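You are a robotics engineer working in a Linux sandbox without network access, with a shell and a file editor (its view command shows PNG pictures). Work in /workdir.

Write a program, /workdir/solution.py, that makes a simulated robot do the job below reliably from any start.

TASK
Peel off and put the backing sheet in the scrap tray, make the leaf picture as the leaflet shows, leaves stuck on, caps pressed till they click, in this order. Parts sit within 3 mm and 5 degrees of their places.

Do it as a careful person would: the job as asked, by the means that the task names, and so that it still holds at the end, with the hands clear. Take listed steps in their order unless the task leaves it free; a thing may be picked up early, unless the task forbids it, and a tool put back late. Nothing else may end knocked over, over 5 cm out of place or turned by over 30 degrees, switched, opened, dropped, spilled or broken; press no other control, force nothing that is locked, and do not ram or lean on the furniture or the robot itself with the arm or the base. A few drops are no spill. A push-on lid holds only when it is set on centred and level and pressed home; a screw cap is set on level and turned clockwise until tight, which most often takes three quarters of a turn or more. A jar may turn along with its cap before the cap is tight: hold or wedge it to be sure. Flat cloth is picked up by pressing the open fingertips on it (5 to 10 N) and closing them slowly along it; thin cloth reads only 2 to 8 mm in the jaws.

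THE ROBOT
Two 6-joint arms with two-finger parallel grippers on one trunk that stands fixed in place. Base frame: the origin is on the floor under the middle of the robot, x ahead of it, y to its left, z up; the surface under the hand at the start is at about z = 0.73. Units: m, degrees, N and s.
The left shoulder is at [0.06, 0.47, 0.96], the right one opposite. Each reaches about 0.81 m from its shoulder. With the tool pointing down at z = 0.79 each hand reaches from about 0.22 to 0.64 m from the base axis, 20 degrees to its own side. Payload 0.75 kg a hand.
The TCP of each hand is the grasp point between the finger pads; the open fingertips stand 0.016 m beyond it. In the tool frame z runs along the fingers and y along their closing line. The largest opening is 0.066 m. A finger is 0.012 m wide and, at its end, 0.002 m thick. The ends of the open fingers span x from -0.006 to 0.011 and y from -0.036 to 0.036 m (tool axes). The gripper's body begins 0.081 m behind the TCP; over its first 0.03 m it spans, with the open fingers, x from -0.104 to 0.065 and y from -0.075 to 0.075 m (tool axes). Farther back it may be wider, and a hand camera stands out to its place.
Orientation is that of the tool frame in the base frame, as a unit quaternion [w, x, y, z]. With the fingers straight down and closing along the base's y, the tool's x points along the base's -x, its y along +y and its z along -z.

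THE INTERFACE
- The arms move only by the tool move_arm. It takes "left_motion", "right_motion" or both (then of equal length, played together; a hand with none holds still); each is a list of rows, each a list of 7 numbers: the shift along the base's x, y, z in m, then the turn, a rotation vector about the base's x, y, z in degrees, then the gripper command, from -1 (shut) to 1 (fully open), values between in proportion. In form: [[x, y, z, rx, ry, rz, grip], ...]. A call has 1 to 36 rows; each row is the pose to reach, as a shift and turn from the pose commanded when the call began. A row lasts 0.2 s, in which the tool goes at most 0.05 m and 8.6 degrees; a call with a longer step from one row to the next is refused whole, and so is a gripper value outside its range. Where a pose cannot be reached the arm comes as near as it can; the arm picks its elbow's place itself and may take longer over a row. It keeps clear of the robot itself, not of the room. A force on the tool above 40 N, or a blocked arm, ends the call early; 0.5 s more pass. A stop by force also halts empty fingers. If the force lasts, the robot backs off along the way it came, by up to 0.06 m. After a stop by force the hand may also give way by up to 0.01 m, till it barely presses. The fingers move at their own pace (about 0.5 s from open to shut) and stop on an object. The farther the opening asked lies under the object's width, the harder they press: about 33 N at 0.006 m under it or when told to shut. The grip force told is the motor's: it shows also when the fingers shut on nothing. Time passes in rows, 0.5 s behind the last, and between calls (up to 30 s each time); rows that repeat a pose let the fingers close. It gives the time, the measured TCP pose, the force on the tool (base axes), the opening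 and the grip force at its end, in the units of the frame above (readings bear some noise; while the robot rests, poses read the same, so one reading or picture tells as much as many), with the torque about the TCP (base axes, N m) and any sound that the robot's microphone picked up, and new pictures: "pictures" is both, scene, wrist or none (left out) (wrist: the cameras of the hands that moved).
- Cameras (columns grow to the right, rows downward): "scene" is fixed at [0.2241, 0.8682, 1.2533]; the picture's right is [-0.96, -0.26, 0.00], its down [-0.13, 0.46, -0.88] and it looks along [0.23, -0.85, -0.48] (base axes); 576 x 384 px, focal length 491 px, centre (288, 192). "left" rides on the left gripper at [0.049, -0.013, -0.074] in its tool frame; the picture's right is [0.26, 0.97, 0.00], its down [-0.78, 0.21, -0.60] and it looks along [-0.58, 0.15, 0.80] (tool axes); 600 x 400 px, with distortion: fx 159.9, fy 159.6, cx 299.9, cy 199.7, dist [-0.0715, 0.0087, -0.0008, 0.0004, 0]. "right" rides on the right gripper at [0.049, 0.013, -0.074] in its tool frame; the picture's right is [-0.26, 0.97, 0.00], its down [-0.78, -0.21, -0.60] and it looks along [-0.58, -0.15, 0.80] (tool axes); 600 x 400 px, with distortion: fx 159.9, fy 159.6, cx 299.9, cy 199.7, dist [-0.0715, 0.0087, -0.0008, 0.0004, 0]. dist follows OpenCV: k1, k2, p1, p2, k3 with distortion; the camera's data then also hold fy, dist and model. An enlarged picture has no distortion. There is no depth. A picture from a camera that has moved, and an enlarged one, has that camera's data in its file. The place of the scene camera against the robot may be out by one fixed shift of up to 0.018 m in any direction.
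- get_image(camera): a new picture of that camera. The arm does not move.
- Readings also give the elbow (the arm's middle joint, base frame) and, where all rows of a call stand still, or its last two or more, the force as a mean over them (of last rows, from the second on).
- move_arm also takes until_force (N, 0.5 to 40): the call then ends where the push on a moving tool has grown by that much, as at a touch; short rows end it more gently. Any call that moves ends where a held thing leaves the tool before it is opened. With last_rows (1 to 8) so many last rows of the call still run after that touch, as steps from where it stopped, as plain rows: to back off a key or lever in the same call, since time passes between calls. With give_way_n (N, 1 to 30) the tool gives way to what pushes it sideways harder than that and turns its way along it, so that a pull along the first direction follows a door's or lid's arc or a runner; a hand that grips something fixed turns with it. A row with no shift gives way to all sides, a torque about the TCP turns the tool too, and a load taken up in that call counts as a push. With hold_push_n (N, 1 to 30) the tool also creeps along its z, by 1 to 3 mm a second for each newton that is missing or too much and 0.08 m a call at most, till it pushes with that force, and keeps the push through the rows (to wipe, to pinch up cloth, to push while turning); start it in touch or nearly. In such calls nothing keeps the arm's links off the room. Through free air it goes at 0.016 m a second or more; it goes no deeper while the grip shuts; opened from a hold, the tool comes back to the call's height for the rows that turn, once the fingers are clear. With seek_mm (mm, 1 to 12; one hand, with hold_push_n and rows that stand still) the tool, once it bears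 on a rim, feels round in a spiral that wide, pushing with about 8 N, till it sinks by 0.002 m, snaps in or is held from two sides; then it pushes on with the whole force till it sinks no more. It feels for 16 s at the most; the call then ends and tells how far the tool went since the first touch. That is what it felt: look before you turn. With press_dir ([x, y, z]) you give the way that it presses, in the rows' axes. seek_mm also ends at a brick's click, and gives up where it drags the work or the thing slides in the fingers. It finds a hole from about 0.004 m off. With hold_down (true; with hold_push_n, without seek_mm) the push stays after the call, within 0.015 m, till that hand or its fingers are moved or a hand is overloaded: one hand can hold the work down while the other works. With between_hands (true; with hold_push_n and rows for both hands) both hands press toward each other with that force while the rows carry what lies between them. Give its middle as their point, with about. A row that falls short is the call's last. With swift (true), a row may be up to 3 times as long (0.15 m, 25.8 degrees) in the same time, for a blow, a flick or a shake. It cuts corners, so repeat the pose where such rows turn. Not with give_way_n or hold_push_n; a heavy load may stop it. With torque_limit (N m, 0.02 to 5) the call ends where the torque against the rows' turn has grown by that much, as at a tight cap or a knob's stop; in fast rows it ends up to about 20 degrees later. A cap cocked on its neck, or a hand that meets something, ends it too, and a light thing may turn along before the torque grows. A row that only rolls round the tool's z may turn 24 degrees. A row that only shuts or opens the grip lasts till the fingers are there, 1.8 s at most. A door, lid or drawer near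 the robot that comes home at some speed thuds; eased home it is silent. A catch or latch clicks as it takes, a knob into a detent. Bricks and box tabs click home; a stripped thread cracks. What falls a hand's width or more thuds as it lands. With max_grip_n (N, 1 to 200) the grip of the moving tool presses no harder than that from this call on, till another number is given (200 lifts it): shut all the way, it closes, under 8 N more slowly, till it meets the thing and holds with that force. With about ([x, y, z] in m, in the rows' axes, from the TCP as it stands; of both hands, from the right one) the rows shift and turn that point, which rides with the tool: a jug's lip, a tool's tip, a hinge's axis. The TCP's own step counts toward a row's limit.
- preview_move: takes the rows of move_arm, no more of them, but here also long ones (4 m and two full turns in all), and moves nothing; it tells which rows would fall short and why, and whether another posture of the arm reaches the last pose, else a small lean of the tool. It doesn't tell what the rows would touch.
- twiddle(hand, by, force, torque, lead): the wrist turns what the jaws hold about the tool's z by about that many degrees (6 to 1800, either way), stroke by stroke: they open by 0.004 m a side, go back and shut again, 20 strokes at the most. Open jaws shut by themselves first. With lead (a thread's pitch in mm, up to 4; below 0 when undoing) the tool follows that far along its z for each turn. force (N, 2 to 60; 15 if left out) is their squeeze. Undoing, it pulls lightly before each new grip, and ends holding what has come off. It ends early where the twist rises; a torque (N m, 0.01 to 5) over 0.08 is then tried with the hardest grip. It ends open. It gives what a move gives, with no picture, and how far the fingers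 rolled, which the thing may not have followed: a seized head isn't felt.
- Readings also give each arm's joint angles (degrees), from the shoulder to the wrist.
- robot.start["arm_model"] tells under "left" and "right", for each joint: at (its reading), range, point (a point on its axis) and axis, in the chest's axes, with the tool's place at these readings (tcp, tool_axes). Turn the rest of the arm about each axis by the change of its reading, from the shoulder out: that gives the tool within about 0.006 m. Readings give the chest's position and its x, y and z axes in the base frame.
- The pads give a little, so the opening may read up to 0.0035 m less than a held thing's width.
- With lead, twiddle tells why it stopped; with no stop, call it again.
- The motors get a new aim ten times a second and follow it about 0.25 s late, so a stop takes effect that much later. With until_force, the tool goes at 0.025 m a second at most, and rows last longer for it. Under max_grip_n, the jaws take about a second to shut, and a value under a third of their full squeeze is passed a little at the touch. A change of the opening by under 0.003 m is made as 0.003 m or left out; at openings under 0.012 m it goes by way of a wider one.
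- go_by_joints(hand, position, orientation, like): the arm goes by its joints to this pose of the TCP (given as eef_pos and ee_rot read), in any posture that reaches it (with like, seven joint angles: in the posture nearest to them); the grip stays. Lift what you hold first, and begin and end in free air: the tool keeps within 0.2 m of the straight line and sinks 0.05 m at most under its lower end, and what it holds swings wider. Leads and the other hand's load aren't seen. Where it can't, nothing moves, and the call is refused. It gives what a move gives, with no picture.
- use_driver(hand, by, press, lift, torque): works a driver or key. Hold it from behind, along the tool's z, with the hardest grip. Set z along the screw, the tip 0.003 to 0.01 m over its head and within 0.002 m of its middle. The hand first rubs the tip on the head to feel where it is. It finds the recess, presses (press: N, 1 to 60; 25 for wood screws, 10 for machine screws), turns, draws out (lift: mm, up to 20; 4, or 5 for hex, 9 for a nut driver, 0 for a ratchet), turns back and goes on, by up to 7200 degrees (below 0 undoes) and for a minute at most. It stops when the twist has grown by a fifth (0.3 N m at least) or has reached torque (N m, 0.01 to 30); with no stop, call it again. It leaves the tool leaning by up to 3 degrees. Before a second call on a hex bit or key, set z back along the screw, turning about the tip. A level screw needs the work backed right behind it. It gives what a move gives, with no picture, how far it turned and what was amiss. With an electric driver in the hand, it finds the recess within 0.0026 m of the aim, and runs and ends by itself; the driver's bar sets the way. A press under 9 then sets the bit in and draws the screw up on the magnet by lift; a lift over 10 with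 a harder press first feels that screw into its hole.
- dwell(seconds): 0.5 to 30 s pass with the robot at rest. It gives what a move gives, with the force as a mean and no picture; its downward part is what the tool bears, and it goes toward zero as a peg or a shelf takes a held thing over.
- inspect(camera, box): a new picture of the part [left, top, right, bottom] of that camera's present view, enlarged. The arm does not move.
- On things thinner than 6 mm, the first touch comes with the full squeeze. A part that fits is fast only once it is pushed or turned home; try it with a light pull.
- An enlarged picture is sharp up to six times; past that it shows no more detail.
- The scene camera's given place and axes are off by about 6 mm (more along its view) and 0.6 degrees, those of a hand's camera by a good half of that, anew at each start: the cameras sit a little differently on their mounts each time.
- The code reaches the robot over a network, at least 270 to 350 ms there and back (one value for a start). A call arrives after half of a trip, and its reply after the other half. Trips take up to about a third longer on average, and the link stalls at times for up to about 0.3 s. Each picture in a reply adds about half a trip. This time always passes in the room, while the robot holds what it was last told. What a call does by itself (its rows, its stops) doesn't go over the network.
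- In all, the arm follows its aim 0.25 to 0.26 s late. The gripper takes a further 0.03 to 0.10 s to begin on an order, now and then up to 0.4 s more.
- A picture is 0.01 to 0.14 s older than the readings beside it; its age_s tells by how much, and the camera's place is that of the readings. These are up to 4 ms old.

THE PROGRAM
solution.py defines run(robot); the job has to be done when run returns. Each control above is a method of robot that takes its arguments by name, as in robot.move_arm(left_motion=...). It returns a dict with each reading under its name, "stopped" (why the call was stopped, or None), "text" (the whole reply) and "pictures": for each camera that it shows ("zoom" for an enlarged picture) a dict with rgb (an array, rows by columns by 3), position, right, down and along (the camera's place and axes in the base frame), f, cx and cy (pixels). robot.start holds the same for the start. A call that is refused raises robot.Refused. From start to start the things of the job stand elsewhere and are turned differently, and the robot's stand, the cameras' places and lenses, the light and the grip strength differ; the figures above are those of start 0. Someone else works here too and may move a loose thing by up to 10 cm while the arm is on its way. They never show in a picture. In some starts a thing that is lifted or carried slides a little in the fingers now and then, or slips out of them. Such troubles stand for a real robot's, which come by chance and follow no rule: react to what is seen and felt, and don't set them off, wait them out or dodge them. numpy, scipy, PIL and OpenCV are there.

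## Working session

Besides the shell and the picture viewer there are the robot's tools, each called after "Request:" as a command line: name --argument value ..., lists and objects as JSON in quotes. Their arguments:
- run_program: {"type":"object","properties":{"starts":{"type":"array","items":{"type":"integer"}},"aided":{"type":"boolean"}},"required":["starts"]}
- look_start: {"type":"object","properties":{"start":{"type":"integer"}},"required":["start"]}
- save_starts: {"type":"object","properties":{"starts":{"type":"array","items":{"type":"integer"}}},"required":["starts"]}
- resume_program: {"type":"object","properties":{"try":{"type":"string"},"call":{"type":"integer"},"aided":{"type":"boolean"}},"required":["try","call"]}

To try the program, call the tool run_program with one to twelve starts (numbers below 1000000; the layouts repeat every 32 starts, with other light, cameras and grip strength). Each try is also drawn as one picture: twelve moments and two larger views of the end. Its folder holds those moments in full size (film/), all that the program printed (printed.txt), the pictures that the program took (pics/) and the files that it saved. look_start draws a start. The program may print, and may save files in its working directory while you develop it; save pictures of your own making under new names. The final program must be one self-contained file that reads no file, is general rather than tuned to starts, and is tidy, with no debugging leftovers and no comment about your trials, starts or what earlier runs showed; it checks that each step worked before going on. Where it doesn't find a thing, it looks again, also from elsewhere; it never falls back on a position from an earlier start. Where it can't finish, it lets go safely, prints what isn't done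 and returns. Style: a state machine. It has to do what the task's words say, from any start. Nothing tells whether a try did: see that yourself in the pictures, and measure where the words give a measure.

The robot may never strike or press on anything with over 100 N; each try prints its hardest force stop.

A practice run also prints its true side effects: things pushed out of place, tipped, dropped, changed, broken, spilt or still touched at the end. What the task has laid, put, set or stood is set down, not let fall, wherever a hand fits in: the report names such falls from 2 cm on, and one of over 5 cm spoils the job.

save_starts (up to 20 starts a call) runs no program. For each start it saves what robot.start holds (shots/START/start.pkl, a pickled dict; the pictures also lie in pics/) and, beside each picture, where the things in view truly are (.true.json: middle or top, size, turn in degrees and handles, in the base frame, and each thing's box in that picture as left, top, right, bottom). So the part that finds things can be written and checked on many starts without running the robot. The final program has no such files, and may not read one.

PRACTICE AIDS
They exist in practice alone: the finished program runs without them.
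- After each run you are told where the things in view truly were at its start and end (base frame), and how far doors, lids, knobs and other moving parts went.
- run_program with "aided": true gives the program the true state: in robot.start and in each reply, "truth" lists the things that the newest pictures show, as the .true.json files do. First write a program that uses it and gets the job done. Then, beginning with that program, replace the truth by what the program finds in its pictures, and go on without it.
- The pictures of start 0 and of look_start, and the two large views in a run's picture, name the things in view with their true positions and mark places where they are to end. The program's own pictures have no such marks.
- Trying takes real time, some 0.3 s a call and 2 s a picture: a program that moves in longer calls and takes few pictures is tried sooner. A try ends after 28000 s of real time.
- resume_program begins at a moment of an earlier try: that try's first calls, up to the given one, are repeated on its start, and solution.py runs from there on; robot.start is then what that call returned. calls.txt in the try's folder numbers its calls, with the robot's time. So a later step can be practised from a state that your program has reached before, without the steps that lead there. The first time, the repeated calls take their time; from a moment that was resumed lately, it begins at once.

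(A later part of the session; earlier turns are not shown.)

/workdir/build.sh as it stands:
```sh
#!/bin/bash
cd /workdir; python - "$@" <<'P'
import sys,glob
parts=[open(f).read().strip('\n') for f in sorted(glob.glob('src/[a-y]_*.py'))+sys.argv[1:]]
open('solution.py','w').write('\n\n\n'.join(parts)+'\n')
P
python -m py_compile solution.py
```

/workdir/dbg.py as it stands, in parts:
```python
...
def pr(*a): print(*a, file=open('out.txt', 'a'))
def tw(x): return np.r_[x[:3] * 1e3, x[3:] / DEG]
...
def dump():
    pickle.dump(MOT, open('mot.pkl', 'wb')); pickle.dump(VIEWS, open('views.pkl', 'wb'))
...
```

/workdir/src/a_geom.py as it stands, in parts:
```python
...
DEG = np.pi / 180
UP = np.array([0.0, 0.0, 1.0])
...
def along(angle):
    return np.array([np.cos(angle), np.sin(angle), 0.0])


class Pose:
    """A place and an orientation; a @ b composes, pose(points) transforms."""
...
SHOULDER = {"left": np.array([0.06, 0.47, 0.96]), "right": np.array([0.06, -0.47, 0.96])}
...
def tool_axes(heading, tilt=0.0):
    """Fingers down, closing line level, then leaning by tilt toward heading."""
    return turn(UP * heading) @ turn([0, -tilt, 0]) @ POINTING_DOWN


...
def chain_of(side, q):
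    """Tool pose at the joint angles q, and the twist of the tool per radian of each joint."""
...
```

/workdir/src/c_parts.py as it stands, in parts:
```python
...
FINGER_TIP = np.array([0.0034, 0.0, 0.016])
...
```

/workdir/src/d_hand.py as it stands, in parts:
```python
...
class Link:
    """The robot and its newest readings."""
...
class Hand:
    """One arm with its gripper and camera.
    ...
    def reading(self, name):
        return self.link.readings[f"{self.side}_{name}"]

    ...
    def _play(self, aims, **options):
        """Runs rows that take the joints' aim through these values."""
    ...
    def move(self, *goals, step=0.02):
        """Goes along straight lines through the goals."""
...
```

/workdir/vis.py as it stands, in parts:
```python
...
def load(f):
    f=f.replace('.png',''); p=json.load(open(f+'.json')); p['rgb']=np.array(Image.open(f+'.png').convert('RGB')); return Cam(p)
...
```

```bash
cd /workdir; python - <<'E'
from lab import *
M=[m for m in pickle.load(open('runs/011_start0/mot.pkl','rb')) if m['side']=='left']
for m in M[1:42]:
    J=chain_of('left',m['q'])[1]
    print(len(m['aims']),'dA',np.clip((m['aims'][-1]-m['a0'])/DEG,-9,9),'dq',np.clip((m['q']-m['q0'])/DEG,-9,9),'lag',(m['aims'][-1]-m['q'])/DEG,'tau',(J.T@m['F'])[:5])
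E
```

```text
10 dA [-9.    9.   -9.    0.41  9.   -1.81] dq [-9.    9.   -9.    0.16  9.   -1.84] lag [-0.1   0.79 -0.93  0.75  0.1  -0.48] tau [-0.81 -1.62 -1.02 -0.14 -0.08]
1 dA [ 0.69  0.14 -2.59  0.59  0.94  0.89] dq [ 0.78  0.24 -1.89  0.41  0.37  0.54] lag [-0.19  0.69 -1.64  0.93  0.67 -0.12] tau [ 0.21  1.36  3.98 -0.05  3.04]
1 dA [-0.35 -1.4   1.38  0.18  0.08  0.39] dq [-0.09  0.19  0.7   0.25  0.14  0.44] lag [-0.45 -0.9  -0.95  0.86  0.61 -0.18] tau [ 0.52 -0.75 -3.92 -0.   -3.3 ]
1 dA [-0.35 -0.29  0.    0.    0.    0.  ] dq [-0.48 -0.07  0.07  0.04  0.26  0.02] lag [-0.31 -1.12 -1.02  0.81  0.35 -0.19] tau [-0.14  2.97  1.93 -0.13  0.31]
1 dA [ 0.26 -0.22 -0.7  -0.43 -0.58  0.  ] dq [ 0.11 -0.14 -0.84 -0.44 -0.09  0.4 ] lag [-0.16 -1.2  -0.88  0.82 -0.13 -0.6 ] tau [-0.38  1.28 -0.7  -0.05 -1.12]
1 dA [ 0.   -0.08  0.69  0.35 -0.23 -0.36] dq [ 0.16  0.11  0.18  0.05 -0.39 -0.11] lag [-0.32 -1.39 -0.37  1.13  0.03 -0.84] tau [ 0.69 -0.51 -4.43  0.19 -3.87]
1 dA [-0.12 -0.19  0.58  0.27  0.74 -0.36] dq [-0.03 -0.48  1.37  0.45  0.18 -0.58] lag [-0.41 -1.09 -1.17  0.96  0.59 -0.62] tau [-0.13  1.21 -1.32 -0.13 -1.93]
1 dA [-0.1   2.76  0.13 -0.31 -1.91  0.66] dq [ 0.01  0.87  0.29 -0.13 -1.31  0.82] lag [-0.53  0.8  -1.32  0.78 -0.01 -0.78] tau [ 0.15 -0.18  1.55  0.14  1.69]
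1 dA [-0.12  0.11 -0.44  0.    0.   -0.44] dq [-0.16  0.11 -0.03 -0.03 -0.49 -0.15] lag [-0.49  0.8  -1.73  0.81  0.48 -1.08] tau [0.3  0.85 3.67 0.17 3.02]
1 dA [ 0.36  0.   -0.41  0.    0.56 -0.46] dq [-0.    0.15 -0.54  0.03  0.49 -0.89] lag [-0.12  0.65 -1.6   0.79  0.55 -0.66] tau [ 0.04  1.82  4.07 -0.11  2.87]
1 dA [ 0.04 -1.89  0.56  0.    0.    0.3 ] dq [ 0.06 -0.09 -0.   -0.02  0.36  0.17] lag [-0.14 -1.15 -1.03  0.8   0.19 -0.52] tau [ 0.02  0.92 -1.17 -0.02 -1.52]
1 dA [ 0.   -0.06  0.14  0.   -0.6   0.26] dq [ 0.08  0.03 -0.22 -0.18 -0.37  0.66] lag [-0.22 -1.23 -0.67  0.99 -0.04 -0.92] tau [-0.19  0.1  -2.97  0.05 -2.71]
1 dA [-0.37 -0.08  0.36  0.13  0.   -0.13] dq [-0.12 -0.14  0.42 -0.04 -0.44 -0.11] lag [-0.46 -1.18 -0.73  1.16  0.39 -0.95] tau [ 1.   -0.7  -4.25  0.18 -3.71]
1 dA [ 0.    2.39  0.22  0.2  -0.68 -0.29] dq [-0.1   0.57  0.44  0.25 -0.4  -0.19] lag [-0.36  0.64 -0.95  1.1   0.11 -1.04] tau [ 0.05 -0.66  0.98 -0.13  1.35]
1 dA [ 0.35 -1.97 -0.87  0.    0.59  0.  ] dq [ 0.06  0.08 -1.24  0.23  0.75 -0.28] lag [-0.06 -1.41 -0.58  0.87 -0.04 -0.76] tau [-0.    2.76  1.71 -0.09  0.21]
1 dA [ 0.07 -0.24  0.65 -0.38 -0.43  0.03] dq [-0.06 -0.1   0.49  0.15 -0.34 -0.32] lag [ 0.07 -1.55 -0.42  0.34 -0.13 -0.42] tau [-0.1  -0.79 -4.82 -0.06 -4.05]
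1 dA [ 0.13 -0.13  0.53 -0.44 -0.24  0.5 ] dq [ 0.16 -0.14  0.38 -0.52 -0.09  0.19] lag [ 0.04 -1.54 -0.27  0.43 -0.29 -0.11] tau [-0.13 -0.15 -4.43  0.05 -3.94]
1 dA [-0.53  0.    0.15  0.   -0.16  0.31] dq [-0.11 -0.49  1.12 -0.21 -1.09  0.48] lag [-0.38 -1.06 -1.25  0.64  0.65 -0.28] tau [-0.19  1.52 -1.28  0.03 -1.88]
1 dA [ 0.5   2.19 -0.31  0.76  0.25 -0.94] dq [ 0.22  0.37 -0.    0.36  0.29 -0.42] lag [-0.1   0.76 -1.55  1.04  0.6  -0.79] tau [ 0.12  0.97  3.41 -0.07  2.7 ]
3 dA [-0.42 -5.39 -5.55  0.    8.43  0.68] dq [-0.18 -3.34 -5.73  0.24  8.56  0.3 ] lag [-0.35 -1.3  -1.37  0.8   0.47 -0.41] tau [-0.24  3.    0.8  -0.03 -0.84]
11 dA [-7.56 -9.    9.   -0.6  -9.   -0.43] dq [-7.37 -9.    9.   -0.57 -9.    0.21] lag [-0.54  0.73 -0.11  0.76 -0.56 -1.04] tau [-0.38 -2.25 -1.6  -0.07 -0.05]
1 dA [-0.19 -2.58  0.96  0.54 -1.08 -0.25] dq [-0.13 -0.98  1.09  0.43 -1.22 -0.44] lag [-0.6  -0.87 -0.24  0.87 -0.42 -0.85] tau [ 0.1   0.06 -3.26 -0.08 -2.2 ]
1 dA [-0.06  2.31 -0.3  -0.28 -0.05  0.64] dq [-0.19  0.68  0.17 -0.1  -0.24  0.37] lag [-0.48  0.75 -0.72  0.69 -0.22 -0.59] tau [0.55 0.13 1.99 0.29 1.33]
1 dA [ 0.31  0.   -0.3   0.    0.38 -0.44] dq [ 0.12 -0.01  0.1  -0.12 -0.15  0.18] lag [-0.29  0.76 -1.13  0.81  0.31 -1.21] tau [0.03 0.27 1.88 0.17 1.11]
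1 dA [ 0.    0.   -0.41  0.    0.53 -0.36] dq [ 0.01 -0.   -0.11 -0.07  0.21 -0.62] lag [-0.3   0.76 -1.42  0.87  0.64 -0.95] tau [-0.34  0.46  2.53  0.02  1.42]
1 dA [ 0.    0.   -0.3   0.12  0.33  0.62] dq [ 0.04  0.04 -0.44  0.    0.41  0.19] lag [-0.34  0.73 -1.28  0.99  0.55 -0.52] tau [ 0.18  1.29  3.43 -0.13  1.73]
1 dA [-0.18  0.    1.18  0.12 -1.05  0.  ] dq [-0.08  0.03 -0.06  0.3   0.04  0.03] lag [-0.44  0.69 -0.04  0.81 -0.54 -0.55] tau [ 0.07 -1.48 -1.08 -0.12  0.04]
1 dA [ 0.19  1.01  0.66 -0.3  -1.56  0.  ] dq [ 0.02  0.82  0.86 -0.06 -1.58  0.05] lag [-0.27  0.88 -0.24  0.57 -0.52 -0.59] tau [-0.08 -1.72 -1.01  0.14  0.13]
1 dA [ 0.    0.13 -1.24 -0.12  0.    0.  ] dq [-0.    0.26 -0.52 -0.27 -0.27  0.14] lag [-0.27  0.74 -0.96  0.72 -0.25 -0.73] tau [-0.15  0.33  2.11 -0.03  1.42]
1 dA [ 0.   -1.75  1.03  0.23  1.09  0.  ] dq [ 0.   -0.33  0.56  0.12  0.75 -0.06] lag [-0.27 -0.67 -0.49  0.84  0.09 -0.67] tau [ 0.33  0.44 -3.25  0.01 -2.57]
1 dA [ 0.    1.61 -0.72  0.   -1.07  0.  ] dq [-0.01 -0.06 -0.05  0.1  -0.5  -0.06] lag [-0.26  1.   -1.16  0.74 -0.48 -0.61] tau [0.43 0.54 2.95 0.17 2.06]
1 dA [ 0.    0.26 -0.19  0.    0.    0.  ] dq [ 0.04  0.24 -0.16 -0.05 -0.23  0.07] lag [-0.3   1.02 -1.19  0.79 -0.25 -0.67] tau [0.07 0.13 2.81 0.06 2.12]
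1 dA [0.   0.   0.   0.   0.61 0.  ] dq [ 0.01  0.22 -0.19 -0.08  0.33  0.05] lag [-0.31  0.8  -1.    0.87  0.03 -0.73] tau [0.29 0.62 3.34 0.22 1.93]
1 dA [ 0.    0.53  0.87  0.   -1.28  0.  ] dq [-0.05  0.39  0.27  0.13 -0.87 -0.12] lag [-0.26  0.93 -0.4   0.74 -0.38 -0.61] tau [-0.23 -1.78 -1.39  0.06 -0.13]
1 dA [ 0.   -1.69  0.09  0.    0.51  0.  ] dq [-0.02 -0.03  0.12 -0.02  0.16 -0.01] lag [-0.25 -0.73 -0.44  0.76 -0.03 -0.6 ] tau [-0.03  0.85 -2.32 -0.05 -2.16]
1 dA [ 0.02 -0.06  0.    0.    0.    0.  ] dq [ 0.   -0.06  0.06  0.   -0.    0.  ] lag [-0.23 -0.73 -0.49  0.76 -0.03 -0.6 ] tau [ 0.17  0.64 -2.26  0.09 -1.81]
1 dA [ 0.04  0.   -0.79  0.    0.    0.  ] dq [-0.01  0.02 -0.7   0.02  0.42  0.13] lag [-0.18 -0.75 -0.58  0.74 -0.45 -0.74] tau [-0.06  2.19  0.95  0.09 -0.26]
1 dA [ 0.06  0.    0.75  0.   -0.41 -0.36] dq [ 0.16 -0.07  0.35 -0.18 -0.24  0.1 ] lag [-0.28 -0.68 -0.19  0.93 -0.63 -1.2 ] tau [-0.32  0.3  -3.31 -0.07 -2.29]
1 dA [-0.27  1.66  0.25  0.03 -0.24 -0.25] dq [-0.2   0.06  0.47  0.19 -0.56 -0.97] lag [-0.34  0.92 -0.4   0.77 -0.31 -0.47] tau [ 0.24 -1.32 -0.97  0.05  0.03]
3 dA [ 0.17 -6.69 -3.5   0.    8.73  0.68] dq [-0.03 -5.01 -2.9   0.09  8.22  0.77] lag [-0.15 -0.76 -1.01  0.68  0.21 -0.57] tau [-0.03  2.37  0.79  0.11 -0.65]
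19 dA [ 9.    9.   -9.   -0.07 -6.46  0.05] dq [ 9.    9.   -9.   -0.07 -5.94  0.09] lag [-0.22  0.62 -0.61  0.68 -0.32 -0.61] tau [-0.03 -2.11 -1.38  0.1  -0.28]
```

```bash
cd /workdir; python - <<'E'
from lab import *
M=[m for m in pickle.load(open('runs/011_start0/mot.pkl','rb')) if m['side']=='left']
Q=np.array([np.delete(m['qr'],2)*[-1,1,1,1,1,1] for m in M]); q=np.array([m['q'] for m in M])/DEG; A=np.array([m['aims'][-1] for m in M])/DEG
print(Q[5],q[5])
for s in ([1,1,1,1,1,1],[1,1,1,-1,1,-1]):
    d=q-Q*s; print(d.mean(0),d.std(0))
Q=Q*[1,1,1,-1,1,-1]; Q+=np.median(q-Q,0)
print(np.corrcoef((q-Q).T))
for i in range(2,38): print(len(M[i]['aims']),'dA',np.clip(A[i]-A[i-1],-9,9),'dQ',np.clip(Q[i]-Q[i-1],-9,9),'lag',A[i]-Q[i],M[i]['F'][:3])
E
```

```text
[-51.9  51.1  51.5   0.2  67.   -0.5] [-51.93  50.93  51.83  -0.32  66.77   0.47]
[-0.   -0.13  0.18 -0.03 -0.1   0.12] [0.03 0.06 0.1  0.34 0.09 0.45]
[-0.   -0.13  0.18  0.01 -0.1  -0.06] [0.03 0.06 0.1  0.06 0.09 0.08]
[[ 1.   -0.04  0.08 -0.41 -0.08  0.41]
 [-0.04  1.   -0.82  0.06  0.73 -0.03]
 [ 0.08 -0.82  1.   -0.1  -0.86  0.04]
 [-0.41  0.06 -0.1   1.    0.09 -0.69]
 [-0.08  0.73 -0.86  0.09  1.   -0.03]
 [ 0.41 -0.03  0.04 -0.69 -0.03  1.  ]]
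1 dA [ 0.69  0.14 -2.59  0.59  0.94  0.89] dQ [ 0.7  0.2 -1.9  0.4  0.2  0.6] lag [-0.15  0.69 -1.5   0.94  0.63 -0.16] [-10.4  13.6   0.7]
1 dA [-0.35 -1.4   1.38  0.18  0.08  0.39] dQ [0.  0.1 1.  0.2 0.  0.5] lag [-0.5  -0.81 -1.12  0.92  0.71 -0.27] [ 11.8 -13.6  -2.3]
1 dA [-0.35 -0.29  0.    0.    0.    0.  ] dQ [-0.5  0.  -0.1  0.1  0.4  0. ] lag [-0.35 -1.11 -1.02  0.82  0.31 -0.27] [-1.6  1.6 -5. ]
1 dA [ 0.26 -0.22 -0.7  -0.43 -0.58  0.  ] dQ [ 0.1 -0.1 -1.  -0.3  0.   0.3] lag [-0.19 -1.22 -0.72  0.69 -0.27 -0.57] [ 4.3 -6.5 -3.2]
1 dA [ 0.   -0.08  0.69  0.35 -0.23 -0.36] dQ [ 0.1  0.   0.4 -0.1 -0.6 -0.1] lag [-0.29 -1.3  -0.43  1.15  0.11 -0.83] [ 14.3 -16.3  -3.1]
1 dA [-0.12 -0.19  0.58  0.27  0.74 -0.36] dQ [ 0.  -0.3  1.2  0.4  0.3 -0.5] lag [-0.41 -1.19 -1.06  1.02  0.55 -0.69] [ 5.6 -7.5 -4.4]
1 dA [-0.1   2.76  0.13 -0.31 -1.91  0.66] dQ [ 0.   0.8  0.3 -0.1 -1.4  0.7] lag [-0.52  0.77 -1.22  0.81  0.04 -0.73] [-4.4  6.1  2.5]
1 dA [-0.12  0.11 -0.44  0.    0.   -0.44] dQ [-0.2  0.1  0.   0.  -0.4 -0.2] lag [-0.43  0.78 -1.66  0.81  0.44 -0.97] [-9.5 13.   2.1]
1 dA [ 0.36  0.   -0.41  0.    0.56 -0.46] dQ [ 0.   0.  -0.3  0.1  0.3 -0.9] lag [-0.07  0.78 -1.78  0.71  0.7  -0.53] [-9.8 12.6  0.1]
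1 dA [ 0.04 -1.89  0.56  0.    0.    0.3 ] dQ [ 0.1  0.  -0.2  0.   0.5  0.2] lag [-0.13 -1.11 -1.01  0.71  0.2  -0.43] [ 5.2 -6.6 -3.4]
1 dA [ 0.   -0.06  0.14  0.   -0.6   0.26] dQ [ 0.1  0.  -0.1 -0.3 -0.5  0.7] lag [-0.23 -1.16 -0.77  1.01  0.1  -0.87] [  9.5 -12.6  -3.2]
1 dA [-0.37 -0.08  0.36  0.13  0.   -0.13] dQ [-0.2  0.   0.2  0.1 -0.2 -0.2] lag [-0.39 -1.25 -0.61  1.05  0.3  -0.81] [ 13.1 -14.1  -3.2]
1 dA [ 0.    2.39  0.22  0.2  -0.68 -0.29] dQ [ 0.   0.5  0.5  0.1 -0.4 -0.1] lag [-0.39  0.65 -0.89  1.15  0.02 -1.  ] [-3.7  4.7  3. ]
1 dA [ 0.35 -1.97 -0.87  0.    0.59  0.  ] dQ [ 0.   0.  -1.1  0.4  0.6 -0.3] lag [-0.04 -1.33 -0.66  0.75  0.01 -0.7 ] [-1.1  1.4 -4.7]
1 dA [ 0.07 -0.24  0.65 -0.38 -0.43  0.03] dQ [ 0.  -0.1  0.5  0.  -0.4 -0.2] lag [ 0.03 -1.46 -0.51  0.37 -0.02 -0.47] [ 13.8 -17.9  -3.4]
1 dA [ 0.13 -0.13  0.53 -0.44 -0.24  0.5 ] dQ [ 0.1 -0.1  0.3 -0.4  0.   0.2] lag [ 0.07 -1.5  -0.28  0.34 -0.27 -0.17] [ 13.6 -17.7  -4.4]
1 dA [-0.53  0.    0.15  0.   -0.16  0.31] dQ [-0.1 -0.4  1.  -0.2 -1.   0.3] lag [-0.37 -1.1  -1.14  0.54  0.58 -0.16] [ 6.1 -8.3 -5. ]
1 dA [ 0.5   2.19 -0.31  0.76  0.25 -0.94] dQ [ 0.3  0.4  0.   0.2  0.3 -0.3] lag [-0.16  0.69 -1.44  1.09  0.52 -0.8 ] [-8.7 11.3  1.7]
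3 dA [-0.42 -5.39 -5.55  0.    8.43  0.68] dQ [-0.2 -3.3 -5.8  0.3  8.6  0.3] lag [-0.39 -1.4  -1.2   0.79  0.35 -0.41] [ 2.1 -3.4 -6. ]
11 dA [-7.56 -9.    9.   -0.6  -9.   -0.43] dQ [-7.4 -9.   9.  -0.6 -9.   0.2] lag [-0.55  0.71 -0.05  0.79 -0.63 -1.04] [ 0.2 -1.8  5. ]
1 dA [-0.19 -2.58  0.96  0.54 -1.08 -0.25] dQ [-0.2 -1.   1.2  0.6 -1.3 -0.5] lag [-0.55 -0.87 -0.3   0.73 -0.41 -0.79] [  6.2 -10.2  -2.8]
1 dA [-0.06  2.31 -0.3  -0.28 -0.05  0.64] dQ [-0.2  0.6  0.2 -0.1 -0.3  0.4] lag [-0.41  0.83 -0.8   0.55 -0.15 -0.56] [-2.4  6.5  1.5]
1 dA [ 0.31  0.   -0.3   0.    0.38 -0.44] dQ [ 0.2  0.1  0.  -0.2  0.   0.2] lag [-0.3   0.73 -1.11  0.75  0.23 -1.2 ] [-3.   5.6  0.8]
1 dA [ 0.    0.   -0.41  0.    0.53 -0.36] dQ [ 0.   0.  -0.2 -0.2  0.2 -0.5] lag [-0.3   0.73 -1.31  0.95  0.56 -1.06] [-4.8  7.   0.7]
1 dA [ 0.    0.   -0.3   0.12  0.33  0.62] dQ [ 0.   0.  -0.3  0.1  0.3  0.2] lag [-0.3   0.73 -1.31  0.96  0.59 -0.64] [-5.   8.7 -0.7]
1 dA [-0.18  0.    1.18  0.12 -1.05  0.  ] dQ [0.  0.  0.  0.2 0.  0. ] lag [-0.48  0.73 -0.13  0.88 -0.47 -0.64] [ 0.7 -1.2  3.5]
1 dA [ 0.19  1.01  0.66 -0.3  -1.56  0.  ] dQ [ 0.   0.9  0.8  0.  -1.5  0. ] lag [-0.29  0.84 -0.27  0.58 -0.53 -0.64] [ 0.2 -0.6  4.1]
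1 dA [ 0.    0.13 -1.24 -0.12  0.    0.  ] dQ [ 0.   0.2 -0.5 -0.3 -0.3  0.1] lag [-0.29  0.77 -1.01  0.76 -0.23 -0.74] [-3.6  5.6  1.4]
1 dA [ 0.   -1.75  1.03  0.23  1.09  0.  ] dQ [ 0.  -0.3  0.5  0.2  0.8 -0.1] lag [-0.29 -0.68 -0.48  0.8   0.07 -0.64] [  6.6 -10.   -4.8]
1 dA [ 0.    1.61 -0.72  0.   -1.07  0.  ] dQ [ 0.  -0.1  0.1  0.  -0.6  0. ] lag [-0.29  1.03 -1.3   0.8  -0.4  -0.64] [-3.7  8.1  2. ]
1 dA [ 0.    0.26 -0.19  0.    0.    0.  ] dQ [ 0.   0.2 -0.3  0.  -0.1  0. ] lag [-0.29  1.09 -1.19  0.8  -0.3  -0.64] [-4.5  8.   3. ]
1 dA [0.   0.   0.   0.   0.61 0.  ] dQ [ 0.   0.2 -0.1  0.   0.3  0. ] lag [-0.29  0.89 -1.09  0.8   0.01 -0.64] [-5.   9.8  1.3]
1 dA [ 0.    0.53  0.87  0.   -1.28  0.  ] dQ [ 0.   0.4  0.3  0.  -0.9  0.1] lag [-0.29  1.01 -0.53  0.8  -0.38 -0.74] [ 0.6 -1.8  3.8]
1 dA [ 0.   -1.69  0.09  0.    0.51  0.  ] dQ [0.  0.  0.  0.  0.2 0. ] lag [-0.29 -0.67 -0.44  0.8  -0.06 -0.74] [ 4.6 -8.  -5.3]
1 dA [ 0.02 -0.06  0.    0.    0.    0.  ] dQ [0. 0. 0. 0. 0. 0.] lag [-0.28 -0.73 -0.44  0.8  -0.06 -0.74] [ 5.  -7.7 -4.1]
1 dA [ 0.04  0.   -0.79  0.    0.    0.  ] dQ [ 0.   0.  -0.6  0.   0.3  0. ] lag [-0.23 -0.73 -0.62  0.8  -0.36 -0.74] [ 0.3 -0.6 -5.2]
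```

```bash
cd /workdir; cat > exp.py <<'E'
def run(robot):
    link = Link(robot); L, R = Hand(link, 'left'), Hand(link, 'right')
    R.move(Pose((0.3, -0.45, 0.98), tool_axes(0)))
    def at(r, tilt, z, head=-40 * DEG):
        Rm = tool_axes(head, tilt * DEG)
        return Pose(SHOULDER['left'] * [1, 1, 0] + r * along(head) + UP * z - Rm @ FINGER_TIP, Rm)
    L.move(at(0.55, 20, 0.92))
    d = np.array([1, 1, -1, 1, 1, 1.0]) * DEG; base = L.aim.copy()
    for s, n in ((0.03, 1), (0.1, 1), (0.3, 1), (1, 1), (0.1, 6), (0.3, 6)):
        L._play([base - 8 * d * k / 4 if k else base for k in range(1, 5)][:1]); L._play([base - 4 * d]); L._play([base - 6 * d])
        L._play([base - 4 * d, base - 2 * d])
        pr('step', s, n)
        for k in range(10):
            a = L.aim.copy(); L._play([a + s * d * (j + 1) / n for j in range(n)])
            e = tw(chain_of('left', L.joints)[0] - chain_of('left', L.aim)[0])
            Q = np.delete(L.reading('joint angles'), 2) * [-1, 1, 1, -1, 1, -1]
            pr('  ', (L.aim / DEG - Q), e)
        L._play([(L.aim + base) / 2, base])
    dump()
E
./build.sh dbg.py exp.py
```

```text
(no output)
```

Request:
run_program --starts '[0]'

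```text
start 0: the program crashed; ended at 71 s after 62 calls; force stops 0; side effects: none; picture: runs/012_start0/film.png
truly, at the start (base frame, m): backing sheet middle [0.56, 0.072, 0.761], turned -90.0 degrees; scrap tray top [0.56, -0.173, 0.743], turned -90.0 degrees; inked leaf middle [0.39, 0.117, 0.75], turned -102.0 degrees; inked leaf middle [0.39, 0.207, 0.75], turned -75.0 degrees; inked leaf middle [0.39, -0.063, 0.75], turned -82.0 degrees; inked leaf middle [0.39, 0.027, 0.75], turned -110.0 degrees; window frame middle [0.56, 0.322, 0.743], turned -88.0 degrees; corner cap middle [0.423, 0.286, 0.745], turned -113.0 degrees; corner cap middle [0.312, 0.375, 0.736], turned 9.0 degrees; corner cap middle [0.39, -0.188, 0.745], turned -23.0 degrees; corner cap middle [0.334, -0.277, 0.745], turned 160.0 degrees; picture work board middle [0.5, 0.072, 0.738], turned -90.0 degrees; foil panel middle [0.56, 0.072, 0.751], turned -90.0 degrees; scrap tray middle [0.56, -0.173, 0.749], turned -90.0 degrees
truly, at the end (base frame, m): backing sheet middle [0.56, 0.072, 0.761], turned -90.0 degrees; scrap tray top [0.56, -0.173, 0.743], turned -90.0 degrees; inked leaf middle [0.39, 0.117, 0.75], turned -102.0 degrees; inked leaf middle [0.39, 0.207, 0.75], turned -75.0 degrees; inked leaf middle [0.39, -0.063, 0.75], turned -82.0 degrees; inked leaf middle [0.39, 0.027, 0.75], turned -110.0 degrees; window frame middle [0.56, 0.322, 0.743], turned -88.0 degrees; corner cap middle [0.423, 0.286, 0.745], turned -113.0 degrees; corner cap middle [0.312, 0.375, 0.736], turned 9.0 degrees; corner cap middle [0.39, -0.188, 0.745], turned -23.0 degrees; corner cap middle [0.334, -0.277, 0.745], turned 160.0 degrees; foil panel middle [0.56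, 0.072, 0.751], turned -90.0 degrees; picture work board middle [0.5, 0.072, 0.738], turned -90.0 degrees; leaf picture leaflet middle [0.818, 0.063, 0.863], turned -89.0 degrees; leaf pane middle [0.496, 0.558, 0.739], turned 0.0 degrees; scrap tray middle [0.56, -0.173, 0.749], turned -90.0 degrees
Traceback (most recent call last):
  File "solution.py", line 719, in run
    L._play([(L.aim + base) / 2, base])
    ~~~~~~~^^^^^^^^^^^^^^^^^^^^^^^^^^^^
  File "solution.py", line 685, in _play1
    r = _play0(self, aims, **o)
  File "solution.py", line 581, in _play
    reply = self.link.call("move_arm", **{f"{self.side}_motion": rows}, **options)
  File "solution.py", line 511, in call
    reply = getattr(self.robot, control)(**arguments)
Refused: row 1 steps farther than a row can; nothing moved
```

```bash
cd /workdir; cat $(ls -d runs/*|tail -1)/out.txt
```

```text
step 0.03 1
   [-0.3   0.04 -0.26  0.78 -0.28 -0.57] [-1.57  1.4  -0.63 -0.16  0.59  0.01]
   [-0.27  0.07 -0.19  0.81 -0.25 -0.54] [-1.84  1.15 -0.49 -0.21  0.59  0.02]
   [-0.24  0.1  -0.22  0.84 -0.22 -0.61] [-2.01  0.8  -0.36 -0.21  0.68 -0.13]
   [-0.21  0.13 -0.25  0.87 -0.19 -0.58] [-2.18  0.55 -0.32 -0.26  0.68 -0.12]
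   [-0.18  0.16 -0.28  0.9  -0.16 -0.55] [-2.45  0.29 -0.18 -0.31  0.68 -0.12]
   [-0.15  0.19 -0.31  0.93 -0.23 -0.52] [-2.42  0.04  0.06 -0.36  0.69 -0.11]
   [-0.12  0.22 -0.34  0.96 -0.2  -0.59] [-2.39  0.09  0.1  -0.44  0.59 -0.09]
   [-0.09  0.15 -0.37  0.99 -0.17 -0.56] [-2.66 -0.07  0.13 -0.49  0.59 -0.09]
   [-0.16  0.18 -0.4   1.02 -0.14 -0.63] [-2.63  0.38  0.17 -0.52  0.59 -0.19]
   [-0.23  0.21 -0.43  1.05 -0.11 -0.7 ] [-2.3   0.62  0.11 -0.57  0.59 -0.18]
step 0.1 1
   [-0.23  0.41 -0.83  1.25  0.19 -0.7 ] [-3.5   1.41 -0.61 -0.67  0.84 -0.1 ]
   [-0.13  0.41 -0.83  1.05  0.19 -0.8 ] [-3.2   1.27 -0.75 -0.51  0.61 -0.22]
   [-0.13  0.41 -0.93  0.95  0.29 -0.7 ] [-3.4   1.12 -0.49 -0.4   0.41 -0.13]
   [-0.13  0.31 -0.53  1.05 -0.11 -0.6 ] [-3.69  0.37 -0.53 -0.34  0.71 -0.12]
   [-0.12  0.31 -0.53  1.15 -0.11 -0.7 ] [-3.18  0.72 -0.17 -0.5   0.72 -0.09]
   [-0.43  0.41 -0.63  1.25 -0.01 -1.  ] [-1.97  1.96  0.19 -0.54  0.69 -0.16]
   [-0.33  0.31 -0.63  1.35 -0.21 -0.9 ] [-3.36  1.61 -0.85 -0.48  1.   -0.1 ]
   [-0.23  0.21 -0.53  1.05 -0.21 -0.9 ] [-2.75  1.74 -0.79 -0.33  0.76 -0.26]
   [-0.23  0.31 -0.53  1.05 -0.11 -0.8 ] [-2.94  1.58 -0.43 -0.28  0.69 -0.2 ]
   [-0.23  0.41 -0.63  1.15 -0.01 -0.7 ] [-3.32  1.11 -0.08 -0.45  0.7  -0.18]
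step 0.3 1
   [-0.13  0.41 -0.73  1.15  0.19 -0.9 ] [-3.4   0.72 -0.49 -0.57  0.59 -0.18]
   [-0.33  0.11 -0.43  1.15 -0.11 -1.  ] [-1.77  1.96 -0.91 -0.42  0.64 -0.24]
   [-0.13  0.11 -0.33  1.15 -0.31 -0.7 ] [-3.54  0.08 -0.33 -0.46  0.87 -0.25]
   [-0.23  0.31 -0.53  1.15 -0.01 -0.7 ] [-2.88  0.67 -0.26 -0.51  0.78 -0.07]
   [-0.23  0.41 -0.83  1.15  0.29 -0.7 ] [-3.41  0.93 -0.09 -0.71  0.56 -0.08]
   [-0.13  0.21 -0.33  1.05 -0.11 -0.9 ] [-3.03 -0.34 -0.12 -0.48  0.68 -0.37]
   [-0.23  0.31 -0.63  1.35  0.09 -1.  ] [-3.12  0.67 -0.76 -0.73  0.73 -0.27]
   [-0.33  0.31 -0.73  1.35  0.19 -0.9 ] [-2.5   1.25 -0.29 -0.75  0.72 -0.1 ]
   [-0.12  0.21 -0.53  0.95 -0.01 -0.6 ] [-2.96  0.01 -0.74 -0.39  0.64 -0.18]
   [-0.33  0.11 -0.33  1.25 -0.11 -0.8 ] [-2.01  1.24 -1.08 -0.48  0.77 -0.03]
step 1 1
   [-0.43  0.21 -0.53  1.35 -0.01 -0.9 ] [-1.92  2.31 -1.08 -0.65  0.92  0.02]
   [-0.43  0.31 -0.73  1.45  0.29 -1.1 ] [-2.26  1.47 -1.01 -0.72  0.67 -0.2 ]
   [-0.33  0.01 -0.23  1.15 -0.41 -0.6 ] [-2.51  1.04 -1.38 -0.39  1.   -0.  ]
   [-0.23  0.21 -0.53  1.25 -0.11 -0.8 ] [-3.55  0.52 -1.48 -0.52  0.91 -0.17]
   [-0.32  0.31 -0.73  1.15  0.19 -0.6 ] [-2.78  1.23 -1.12 -0.69  0.8  -0.  ]
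   [-0.32  0.31 -0.43  1.25 -0.31 -1.1 ] [-2.89  1.68 -0.11 -0.51  1.01 -0.41]
   [-0.32  0.21 -0.33  1.35 -0.21 -0.8 ] [-2.76  0.56  0.06 -0.65  0.91 -0.16]
   [-0.22  0.11 -0.33  1.25 -0.31 -0.6 ] [-2.89  0.59 -0.71 -0.6   0.95  0.13]
   [-0.22  0.31 -0.83  1.25  0.09 -0.8 ] [-4.37  0.08 -1.93 -0.68  0.99 -0.27]
   [-0.32  0.21 -0.63  1.25 -0.01 -0.7 ] [-3.38  1.23 -1.41 -0.61  0.92 -0.01]
```

```bash
cd /workdir; python - <<'E'
from lab import *
for run in ('011_start0','011_start1'):
    M=[m for m in pickle.load(open(f'runs/{run}/mot.pkl','rb')) if m['side']=='left'][1:]
    q=np.array([m['q'] for m in M]); A=np.array([m['aims'][-1] for m in M]); dq=np.array([m['q']-m['q0'] for m in M]); one=np.array([len(m['aims'])==1 for m in M])
    lastd=np.array([m['aims'][-1]-(m['aims'][-2] if len(m['aims'])>1 else m['a0']) for m in M])
    r=np.array([np.hypot(*(chain_of('left',x)[0].p-SHOULDER['left'])[:2]) for x in q])-0.6
    print(run)
    for j in range(6):
      for nm,k in (('all',abs(dq[:,j])>0.25*DEG),('big',abs(dq[:,j])>0.9*DEG)):
        k=k&(one|(abs(lastd[:,j])>0.3*DEG))
        s=np.where(one,np.sign(dq[:,j]),np.sign(lastd[:,j]))
        X=np.c_[np.ones(len(r)),r*10,q[:,4]-1,s/2,s*r*5][k]; y=(A-q)[k,j]/DEG
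        if k.sum()<10: continue
        x=np.linalg.lstsq(X,y,rcond=None)[0]; print(j,nm,k.sum(),x,'res %.2f'%(X@x-y).std())
E
```

```text
011_start0
0 all 15 [-0.24 -0.18 -0.05  0.24 -0.08] res 0.07
1 all 72 [-0.26 -0.22 -0.14  1.98  0.26] res 0.18
1 big 18 [-0.16 -0.15 -0.98  1.93  0.34] res 0.18
2 all 89 [-1.14 -0.35  0.29  0.49 -0.11] res 0.43
2 big 38 [-0.87 -0.26 -1.15  0.29 -0.29] res 0.37
3 all 33 [ 0.87  0.07 -0.17  0.17 -0.05] res 0.12
4 all 105 [ 0.28  0.32  0.27  0.19 -0.16] res 0.30
4 big 30 [ 0.18  0.27  0.79  0.2  -0.24] res 0.28
5 all 34 [-0.69 -0.01  0.73  0.06 -0.1 ] res 0.20
011_start1
0 all 16 [-0.24 -0.1  -0.02  0.13  0.02] res 0.08
1 all 64 [-0.46 -0.32 -0.37  1.81  0.16] res 0.28
1 big 17 [-0.59 -0.31 -0.26  1.87  0.04] res 0.15
2 all 79 [-0.83 -0.24  0.63  0.47 -0.15] res 0.32
2 big 24 [-0.73 -0.24 -0.07  0.8  -0.01] res 0.29
3 all 40 [ 1.06  0.03 -0.68  0.07 -0.02] res 0.13
4 all 105 [ 0.18  0.16 -0.81  0.09 -0.18] res 0.27
4 big 30 [ 0.23  0.19 -0.61  0.24 -0.17] res 0.30
5 all 38 [-0.84  0.02  0.96 -0.02 -0.19] res 0.17
```

```bash
cd /workdir; cat > exp.py <<'E'
def run(robot):
    link = Link(robot); L, R = Hand(link, 'left'), Hand(link, 'right')
    def at(h, r, tilt, z):
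        head = (-40 if h is L else 40) * DEG; Rm = tool_axes(head, tilt * DEG)
        return Pose(SHOULDER[h.side] * [1, 1, 0] + r * along(head) + UP * z - Rm @ FINGER_TIP, Rm)
    R.move(Pose((0.3, -0.45, 0.98), tool_axes(0)))
    for h, poses in ((L, ((0.35, 0), (0.52, 10), (0.66, 30))), (R, ((0.6, 20),))):
        for r, t in poses:
            h.move(at(h, r, t, 0.86)); base = h.aim.copy(); lag = {1: [], -1: []}
            d = np.array([1, 1.5, -2, 1.5, 1.5, 1.5]) * DEG
            for k in range(12):
                s = (1, -1)[k % 2]; h._play([base, base + s * d]); lag[s].append(h.aim - h.joints)
            a, b = np.array(lag[1]) / DEG, np.array(lag[-1]) / DEG
            pr(h.side, r, 'band', (a.mean(0) - b.mean(0)) * np.sign(d), 'mid', (a.mean(0) + b.mean(0)) / 2, 'sd', np.sqrt((a.var(0) + b.var(0)) / 2))
        h.move(Pose((0.3, SHOULDER[h.side][1], 0.98), tool_axes(0)))
    dump()
E
./build.sh dbg.py exp.py
```

```text
(no output)
```

Request:
run_program --starts '[0,1,2]'

```text
start 0: the program ran to its end; ended at 90 s after 56 calls; force stops 0; side effects: none; picture: runs/013_start0/film.png
truly, at the start (base frame, m): backing sheet middle [0.56, 0.072, 0.761], turned -90.0 degrees; scrap tray top [0.56, -0.173, 0.743], turned -90.0 degrees; inked leaf middle [0.39, 0.117, 0.75], turned -102.0 degrees; inked leaf middle [0.39, 0.207, 0.75], turned -75.0 degrees; inked leaf middle [0.39, -0.063, 0.75], turned -82.0 degrees; inked leaf middle [0.39, 0.027, 0.75], turned -110.0 degrees; window frame middle [0.56, 0.322, 0.743], turned -88.0 degrees; corner cap middle [0.423, 0.286, 0.745], turned -113.0 degrees; corner cap middle [0.312, 0.375, 0.736], turned 9.0 degrees; corner cap middle [0.39, -0.188, 0.745], turned -23.0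 degrees; corner cap middle [0.334, -0.277, 0.745], turned 160.0 degrees; picture work board middle [0.5, 0.072, 0.738], turned -90.0 degrees; foil panel middle [0.56, 0.072, 0.751], turned -90.0 degrees; scrap tray middle [0.56, -0.173, 0.749], turned -90.0 degrees
truly, at the end (base frame, m): backing sheet middle [0.56, 0.072, 0.761], turned -90.0 degrees; scrap tray top [0.56, -0.173, 0.743], turned -90.0 degrees; inked leaf middle [0.39, 0.117, 0.75], turned -102.0 degrees; inked leaf middle [0.39, 0.207, 0.75], turned -75.0 degrees; inked leaf middle [0.39, -0.063, 0.75], turned -82.0 degrees; inked leaf middle [0.39, 0.027, 0.75], turned -110.0 degrees; window frame middle [0.56, 0.322, 0.743], turned -88.0 degrees; corner cap middle [0.423, 0.286, 0.745], turned -113.0 degrees; corner cap middle [0.312, 0.375, 0.736], turned 9.0 degrees; corner cap middle [0.39, -0.188, 0.745], turned -23.0 degrees; corner cap middle [0.334, -0.277, 0.745], turned 160.0 degrees; leaf pane middle [0.496, 0.558, 0.739], turned 0.0 degrees; leaf pane middle [0.494, 0.642, 0.739], turned -94.0 degrees

start 1: the program ran to its end; ended at 93 s after 56 calls; force stops 0; side effects: none; picture: runs/013_start1/film.png
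truly, at the start (base frame, m): backing sheet middle [0.51, 0.022, 0.761], turned -90.0 degrees; scrap tray top [0.51, -0.223, 0.743], turned -90.0 degrees; inked leaf middle [0.34, 0.067, 0.75], turned -102.0 degrees; inked leaf middle [0.34, 0.157, 0.75], turned -75.0 degrees; inked leaf middle [0.34, -0.113, 0.75], turned -82.0 degrees; inked leaf middle [0.34, -0.023, 0.75], turned -110.0 degrees; window frame middle [0.51, 0.272, 0.743], turned -88.0 degrees; corner cap middle [0.296, 0.395, 0.736], turned 39.0 degrees; corner cap middle [0.282, 0.346, 0.745], turned 40.0 degrees; corner cap middle [0.282, -0.037, 0.745], turned -29.0 degrees; corner cap middle [0.386, -0.296, 0.745], turned 148.0 degrees; picture work board middle [0.45, 0.022, 0.738], turned -90.0 degrees; foil panel middle [0.51, 0.022, 0.751], turned -90.0 degrees; scrap tray middle [0.51, -0.223, 0.749], turned -90.0 degrees
truly, at the end (base frame, m): backing sheet middle [0.51, 0.022, 0.761], turned -90.0 degrees; inked leaf middle [0.34, 0.067, 0.75], turned -102.0 degrees; inked leaf middle [0.34, 0.157, 0.75], turned -75.0 degrees; inked leaf middle [0.34, -0.113, 0.75], turned -82.0 degrees; inked leaf middle [0.34, -0.023, 0.75], turned -110.0 degrees; window frame middle [0.51, 0.272, 0.743], turned -88.0 degrees; corner cap middle [0.296, 0.395, 0.736], turned 39.0 degrees; corner cap middle [0.282, 0.346, 0.745], turned 40.0 degrees; corner cap middle [0.282, -0.037, 0.745], turned -29.0 degrees; corner cap middle [0.386, -0.296, 0.745], turned 148.0 degrees; leaf pane middle [0.446, 0.508, 0.739], turned 0.0 degrees; leaf pane middle [0.443, 0.592, 0.739], turned -94.0 degrees; leaf pane middle [0.551, 0.497, 0.739], turned 144.0 degrees; leaf pane middle [0.545, 0.574, 0.739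], turned 38.0 degrees; scrap tray middle [0.51, -0.223, 0.749], turned -90.0 degrees

start 2: the program ran to its end; ended at 92 s after 56 calls; force stops 0; side effects: none; picture: runs/013_start2/film.png
truly, at the start (base frame, m): backing sheet middle [0.56, 0.072, 0.761], turned -90.0 degrees; scrap tray top [0.56, -0.173, 0.743], turned -90.0 degrees; inked leaf middle [0.39, 0.117, 0.75], turned -102.0 degrees; inked leaf middle [0.39, 0.207, 0.75], turned -75.0 degrees; inked leaf middle [0.39, -0.063, 0.75], turned -82.0 degrees; inked leaf middle [0.39, 0.027, 0.75], turned -110.0 degrees; window frame middle [0.56, 0.322, 0.743], turned -88.0 degrees; corner cap middle [0.363, 0.292, 0.745], turned -104.0 degrees; corner cap middle [0.373, 0.41, 0.745], turned 92.0 degrees; corner cap middle [0.377, -0.257, 0.745], turned 76.0 degrees; corner cap middle [0.473, -0.299, 0.736], turned -132.0 degrees; picture work board middle [0.5, 0.072, 0.738], turned -90.0 degrees; foil panel middle [0.56, 0.072, 0.751], turned -90.0 degrees; scrap tray middle [0.56, -0.173, 0.749], turned -90.0 degrees; leaf pane middle [0.496, 0.558, 0.739], turned 0.0 degrees
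truly, at the end (base frame, m): backing sheet middle [0.56, 0.072, 0.761], turned -90.0 degrees; scrap tray top [0.56, -0.173, 0.743], turned -90.0 degrees; inked leaf middle [0.39, 0.117, 0.75], turned -102.0 degrees; inked leaf middle [0.39, 0.207, 0.75], turned -75.0 degrees; inked leaf middle [0.39, -0.063, 0.75], turned -82.0 degrees; inked leaf middle [0.39, 0.027, 0.75], turned -110.0 degrees; window frame middle [0.56, 0.322, 0.743], turned -88.0 degrees; corner cap middle [0.363, 0.292, 0.745], turned -104.0 degrees; corner cap middle [0.373, 0.41, 0.745], turned 92.0 degrees; corner cap middle [0.377, -0.257, 0.745], turned 76.0 degrees; corner cap middle [0.473, -0.299, 0.736], turned -132.0 degrees; leaf pane middle [0.496, 0.558, 0.739], turned 0.0 degrees; leaf pane middle [0.494, 0.642, 0.739], turned -94.0 degrees; leaf pane middle [0.602, 0.546, 0.739], turned 144.0 degrees; leaf pane middle [0.595, 0.624, 0.739], turned 38.0 degrees
```

```bash
cd /workdir; cat runs/013*/out.txt
```

```text
left 0.35 band [0.22 1.43 1.06 0.43 0.83 0.28] mid [-0.4   0.36 -0.35  0.79 -0.45 -0.86] sd [0.08 0.11 0.11 0.15 0.11 0.15]
left 0.52 band [0.04 1.73 0.83 0.4  0.45 0.43] mid [-0.33 -0.21 -0.68  0.88  0.   -0.79] sd [0.08 0.14 0.24 0.1  0.17 0.22]
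left 0.66 band [-0.17  2.    0.98  0.57  0.56  0.14] mid [-0.27 -0.46 -1.07  1.09  0.38 -1.03] sd [0.07 0.2  0.38 0.17 0.31 0.2 ]
right 0.6 band [-0.06  2.1   1.44  0.63  1.05 -0.11] mid [ 0.34 -0.23 -0.84 -1.3  -0.01  1.11] sd [0.1  0.24 0.4  0.13 0.26 0.14]
left 0.35 band [0.19 1.25 0.89 0.58 0.4  0.18] mid [-0.35  0.25 -0.22  0.92 -0.62 -0.83] sd [0.11 0.13 0.19 0.11 0.17 0.16]
left 0.52 band [0.07 1.84 1.22 0.51 0.56 0.17] mid [-0.24 -0.37 -0.47  0.92 -0.15 -0.74] sd [0.07 0.1  0.23 0.13 0.23 0.19]
left 0.66 band [-0.08  2.19  1.37  0.39  0.63  0.26] mid [-0.27 -0.61 -0.86  1.28  0.16 -1.2 ] sd [0.1  0.15 0.27 0.22 0.18 0.3 ]
right 0.6 band [-0.06  2.01  1.54  0.57  0.79  0.18] mid [ 0.46 -0.22 -0.94 -1.51 -0.21  1.35] sd [0.11 0.18 0.4  0.21 0.31 0.32]
left 0.35 band [0.21 1.39 1.18 0.7  0.52 0.15] mid [-0.29  0.1  -0.45  0.72 -0.12 -0.54] sd [0.11 0.13 0.17 0.12 0.18 0.15]
left 0.52 band [-0.01  1.78  1.07  0.55  0.39  0.22] mid [-0.27 -0.58 -0.34  0.72  0.   -0.66] sd [0.14 0.18 0.28 0.14 0.23 0.16]
left 0.66 band [-0.06  2.16  1.35  0.28  0.63  0.54] mid [-0.29 -0.86 -0.68  1.05  0.32 -0.92] sd [0.12 0.28 0.53 0.22 0.35 0.23]
right 0.6 band [-0.09  2.08  1.48  0.73  0.88  0.02] mid [ 0.53 -0.46 -0.61 -1.47 -0.31  1.44] sd [0.14 0.2  0.38 0.24 0.27 0.23]
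```

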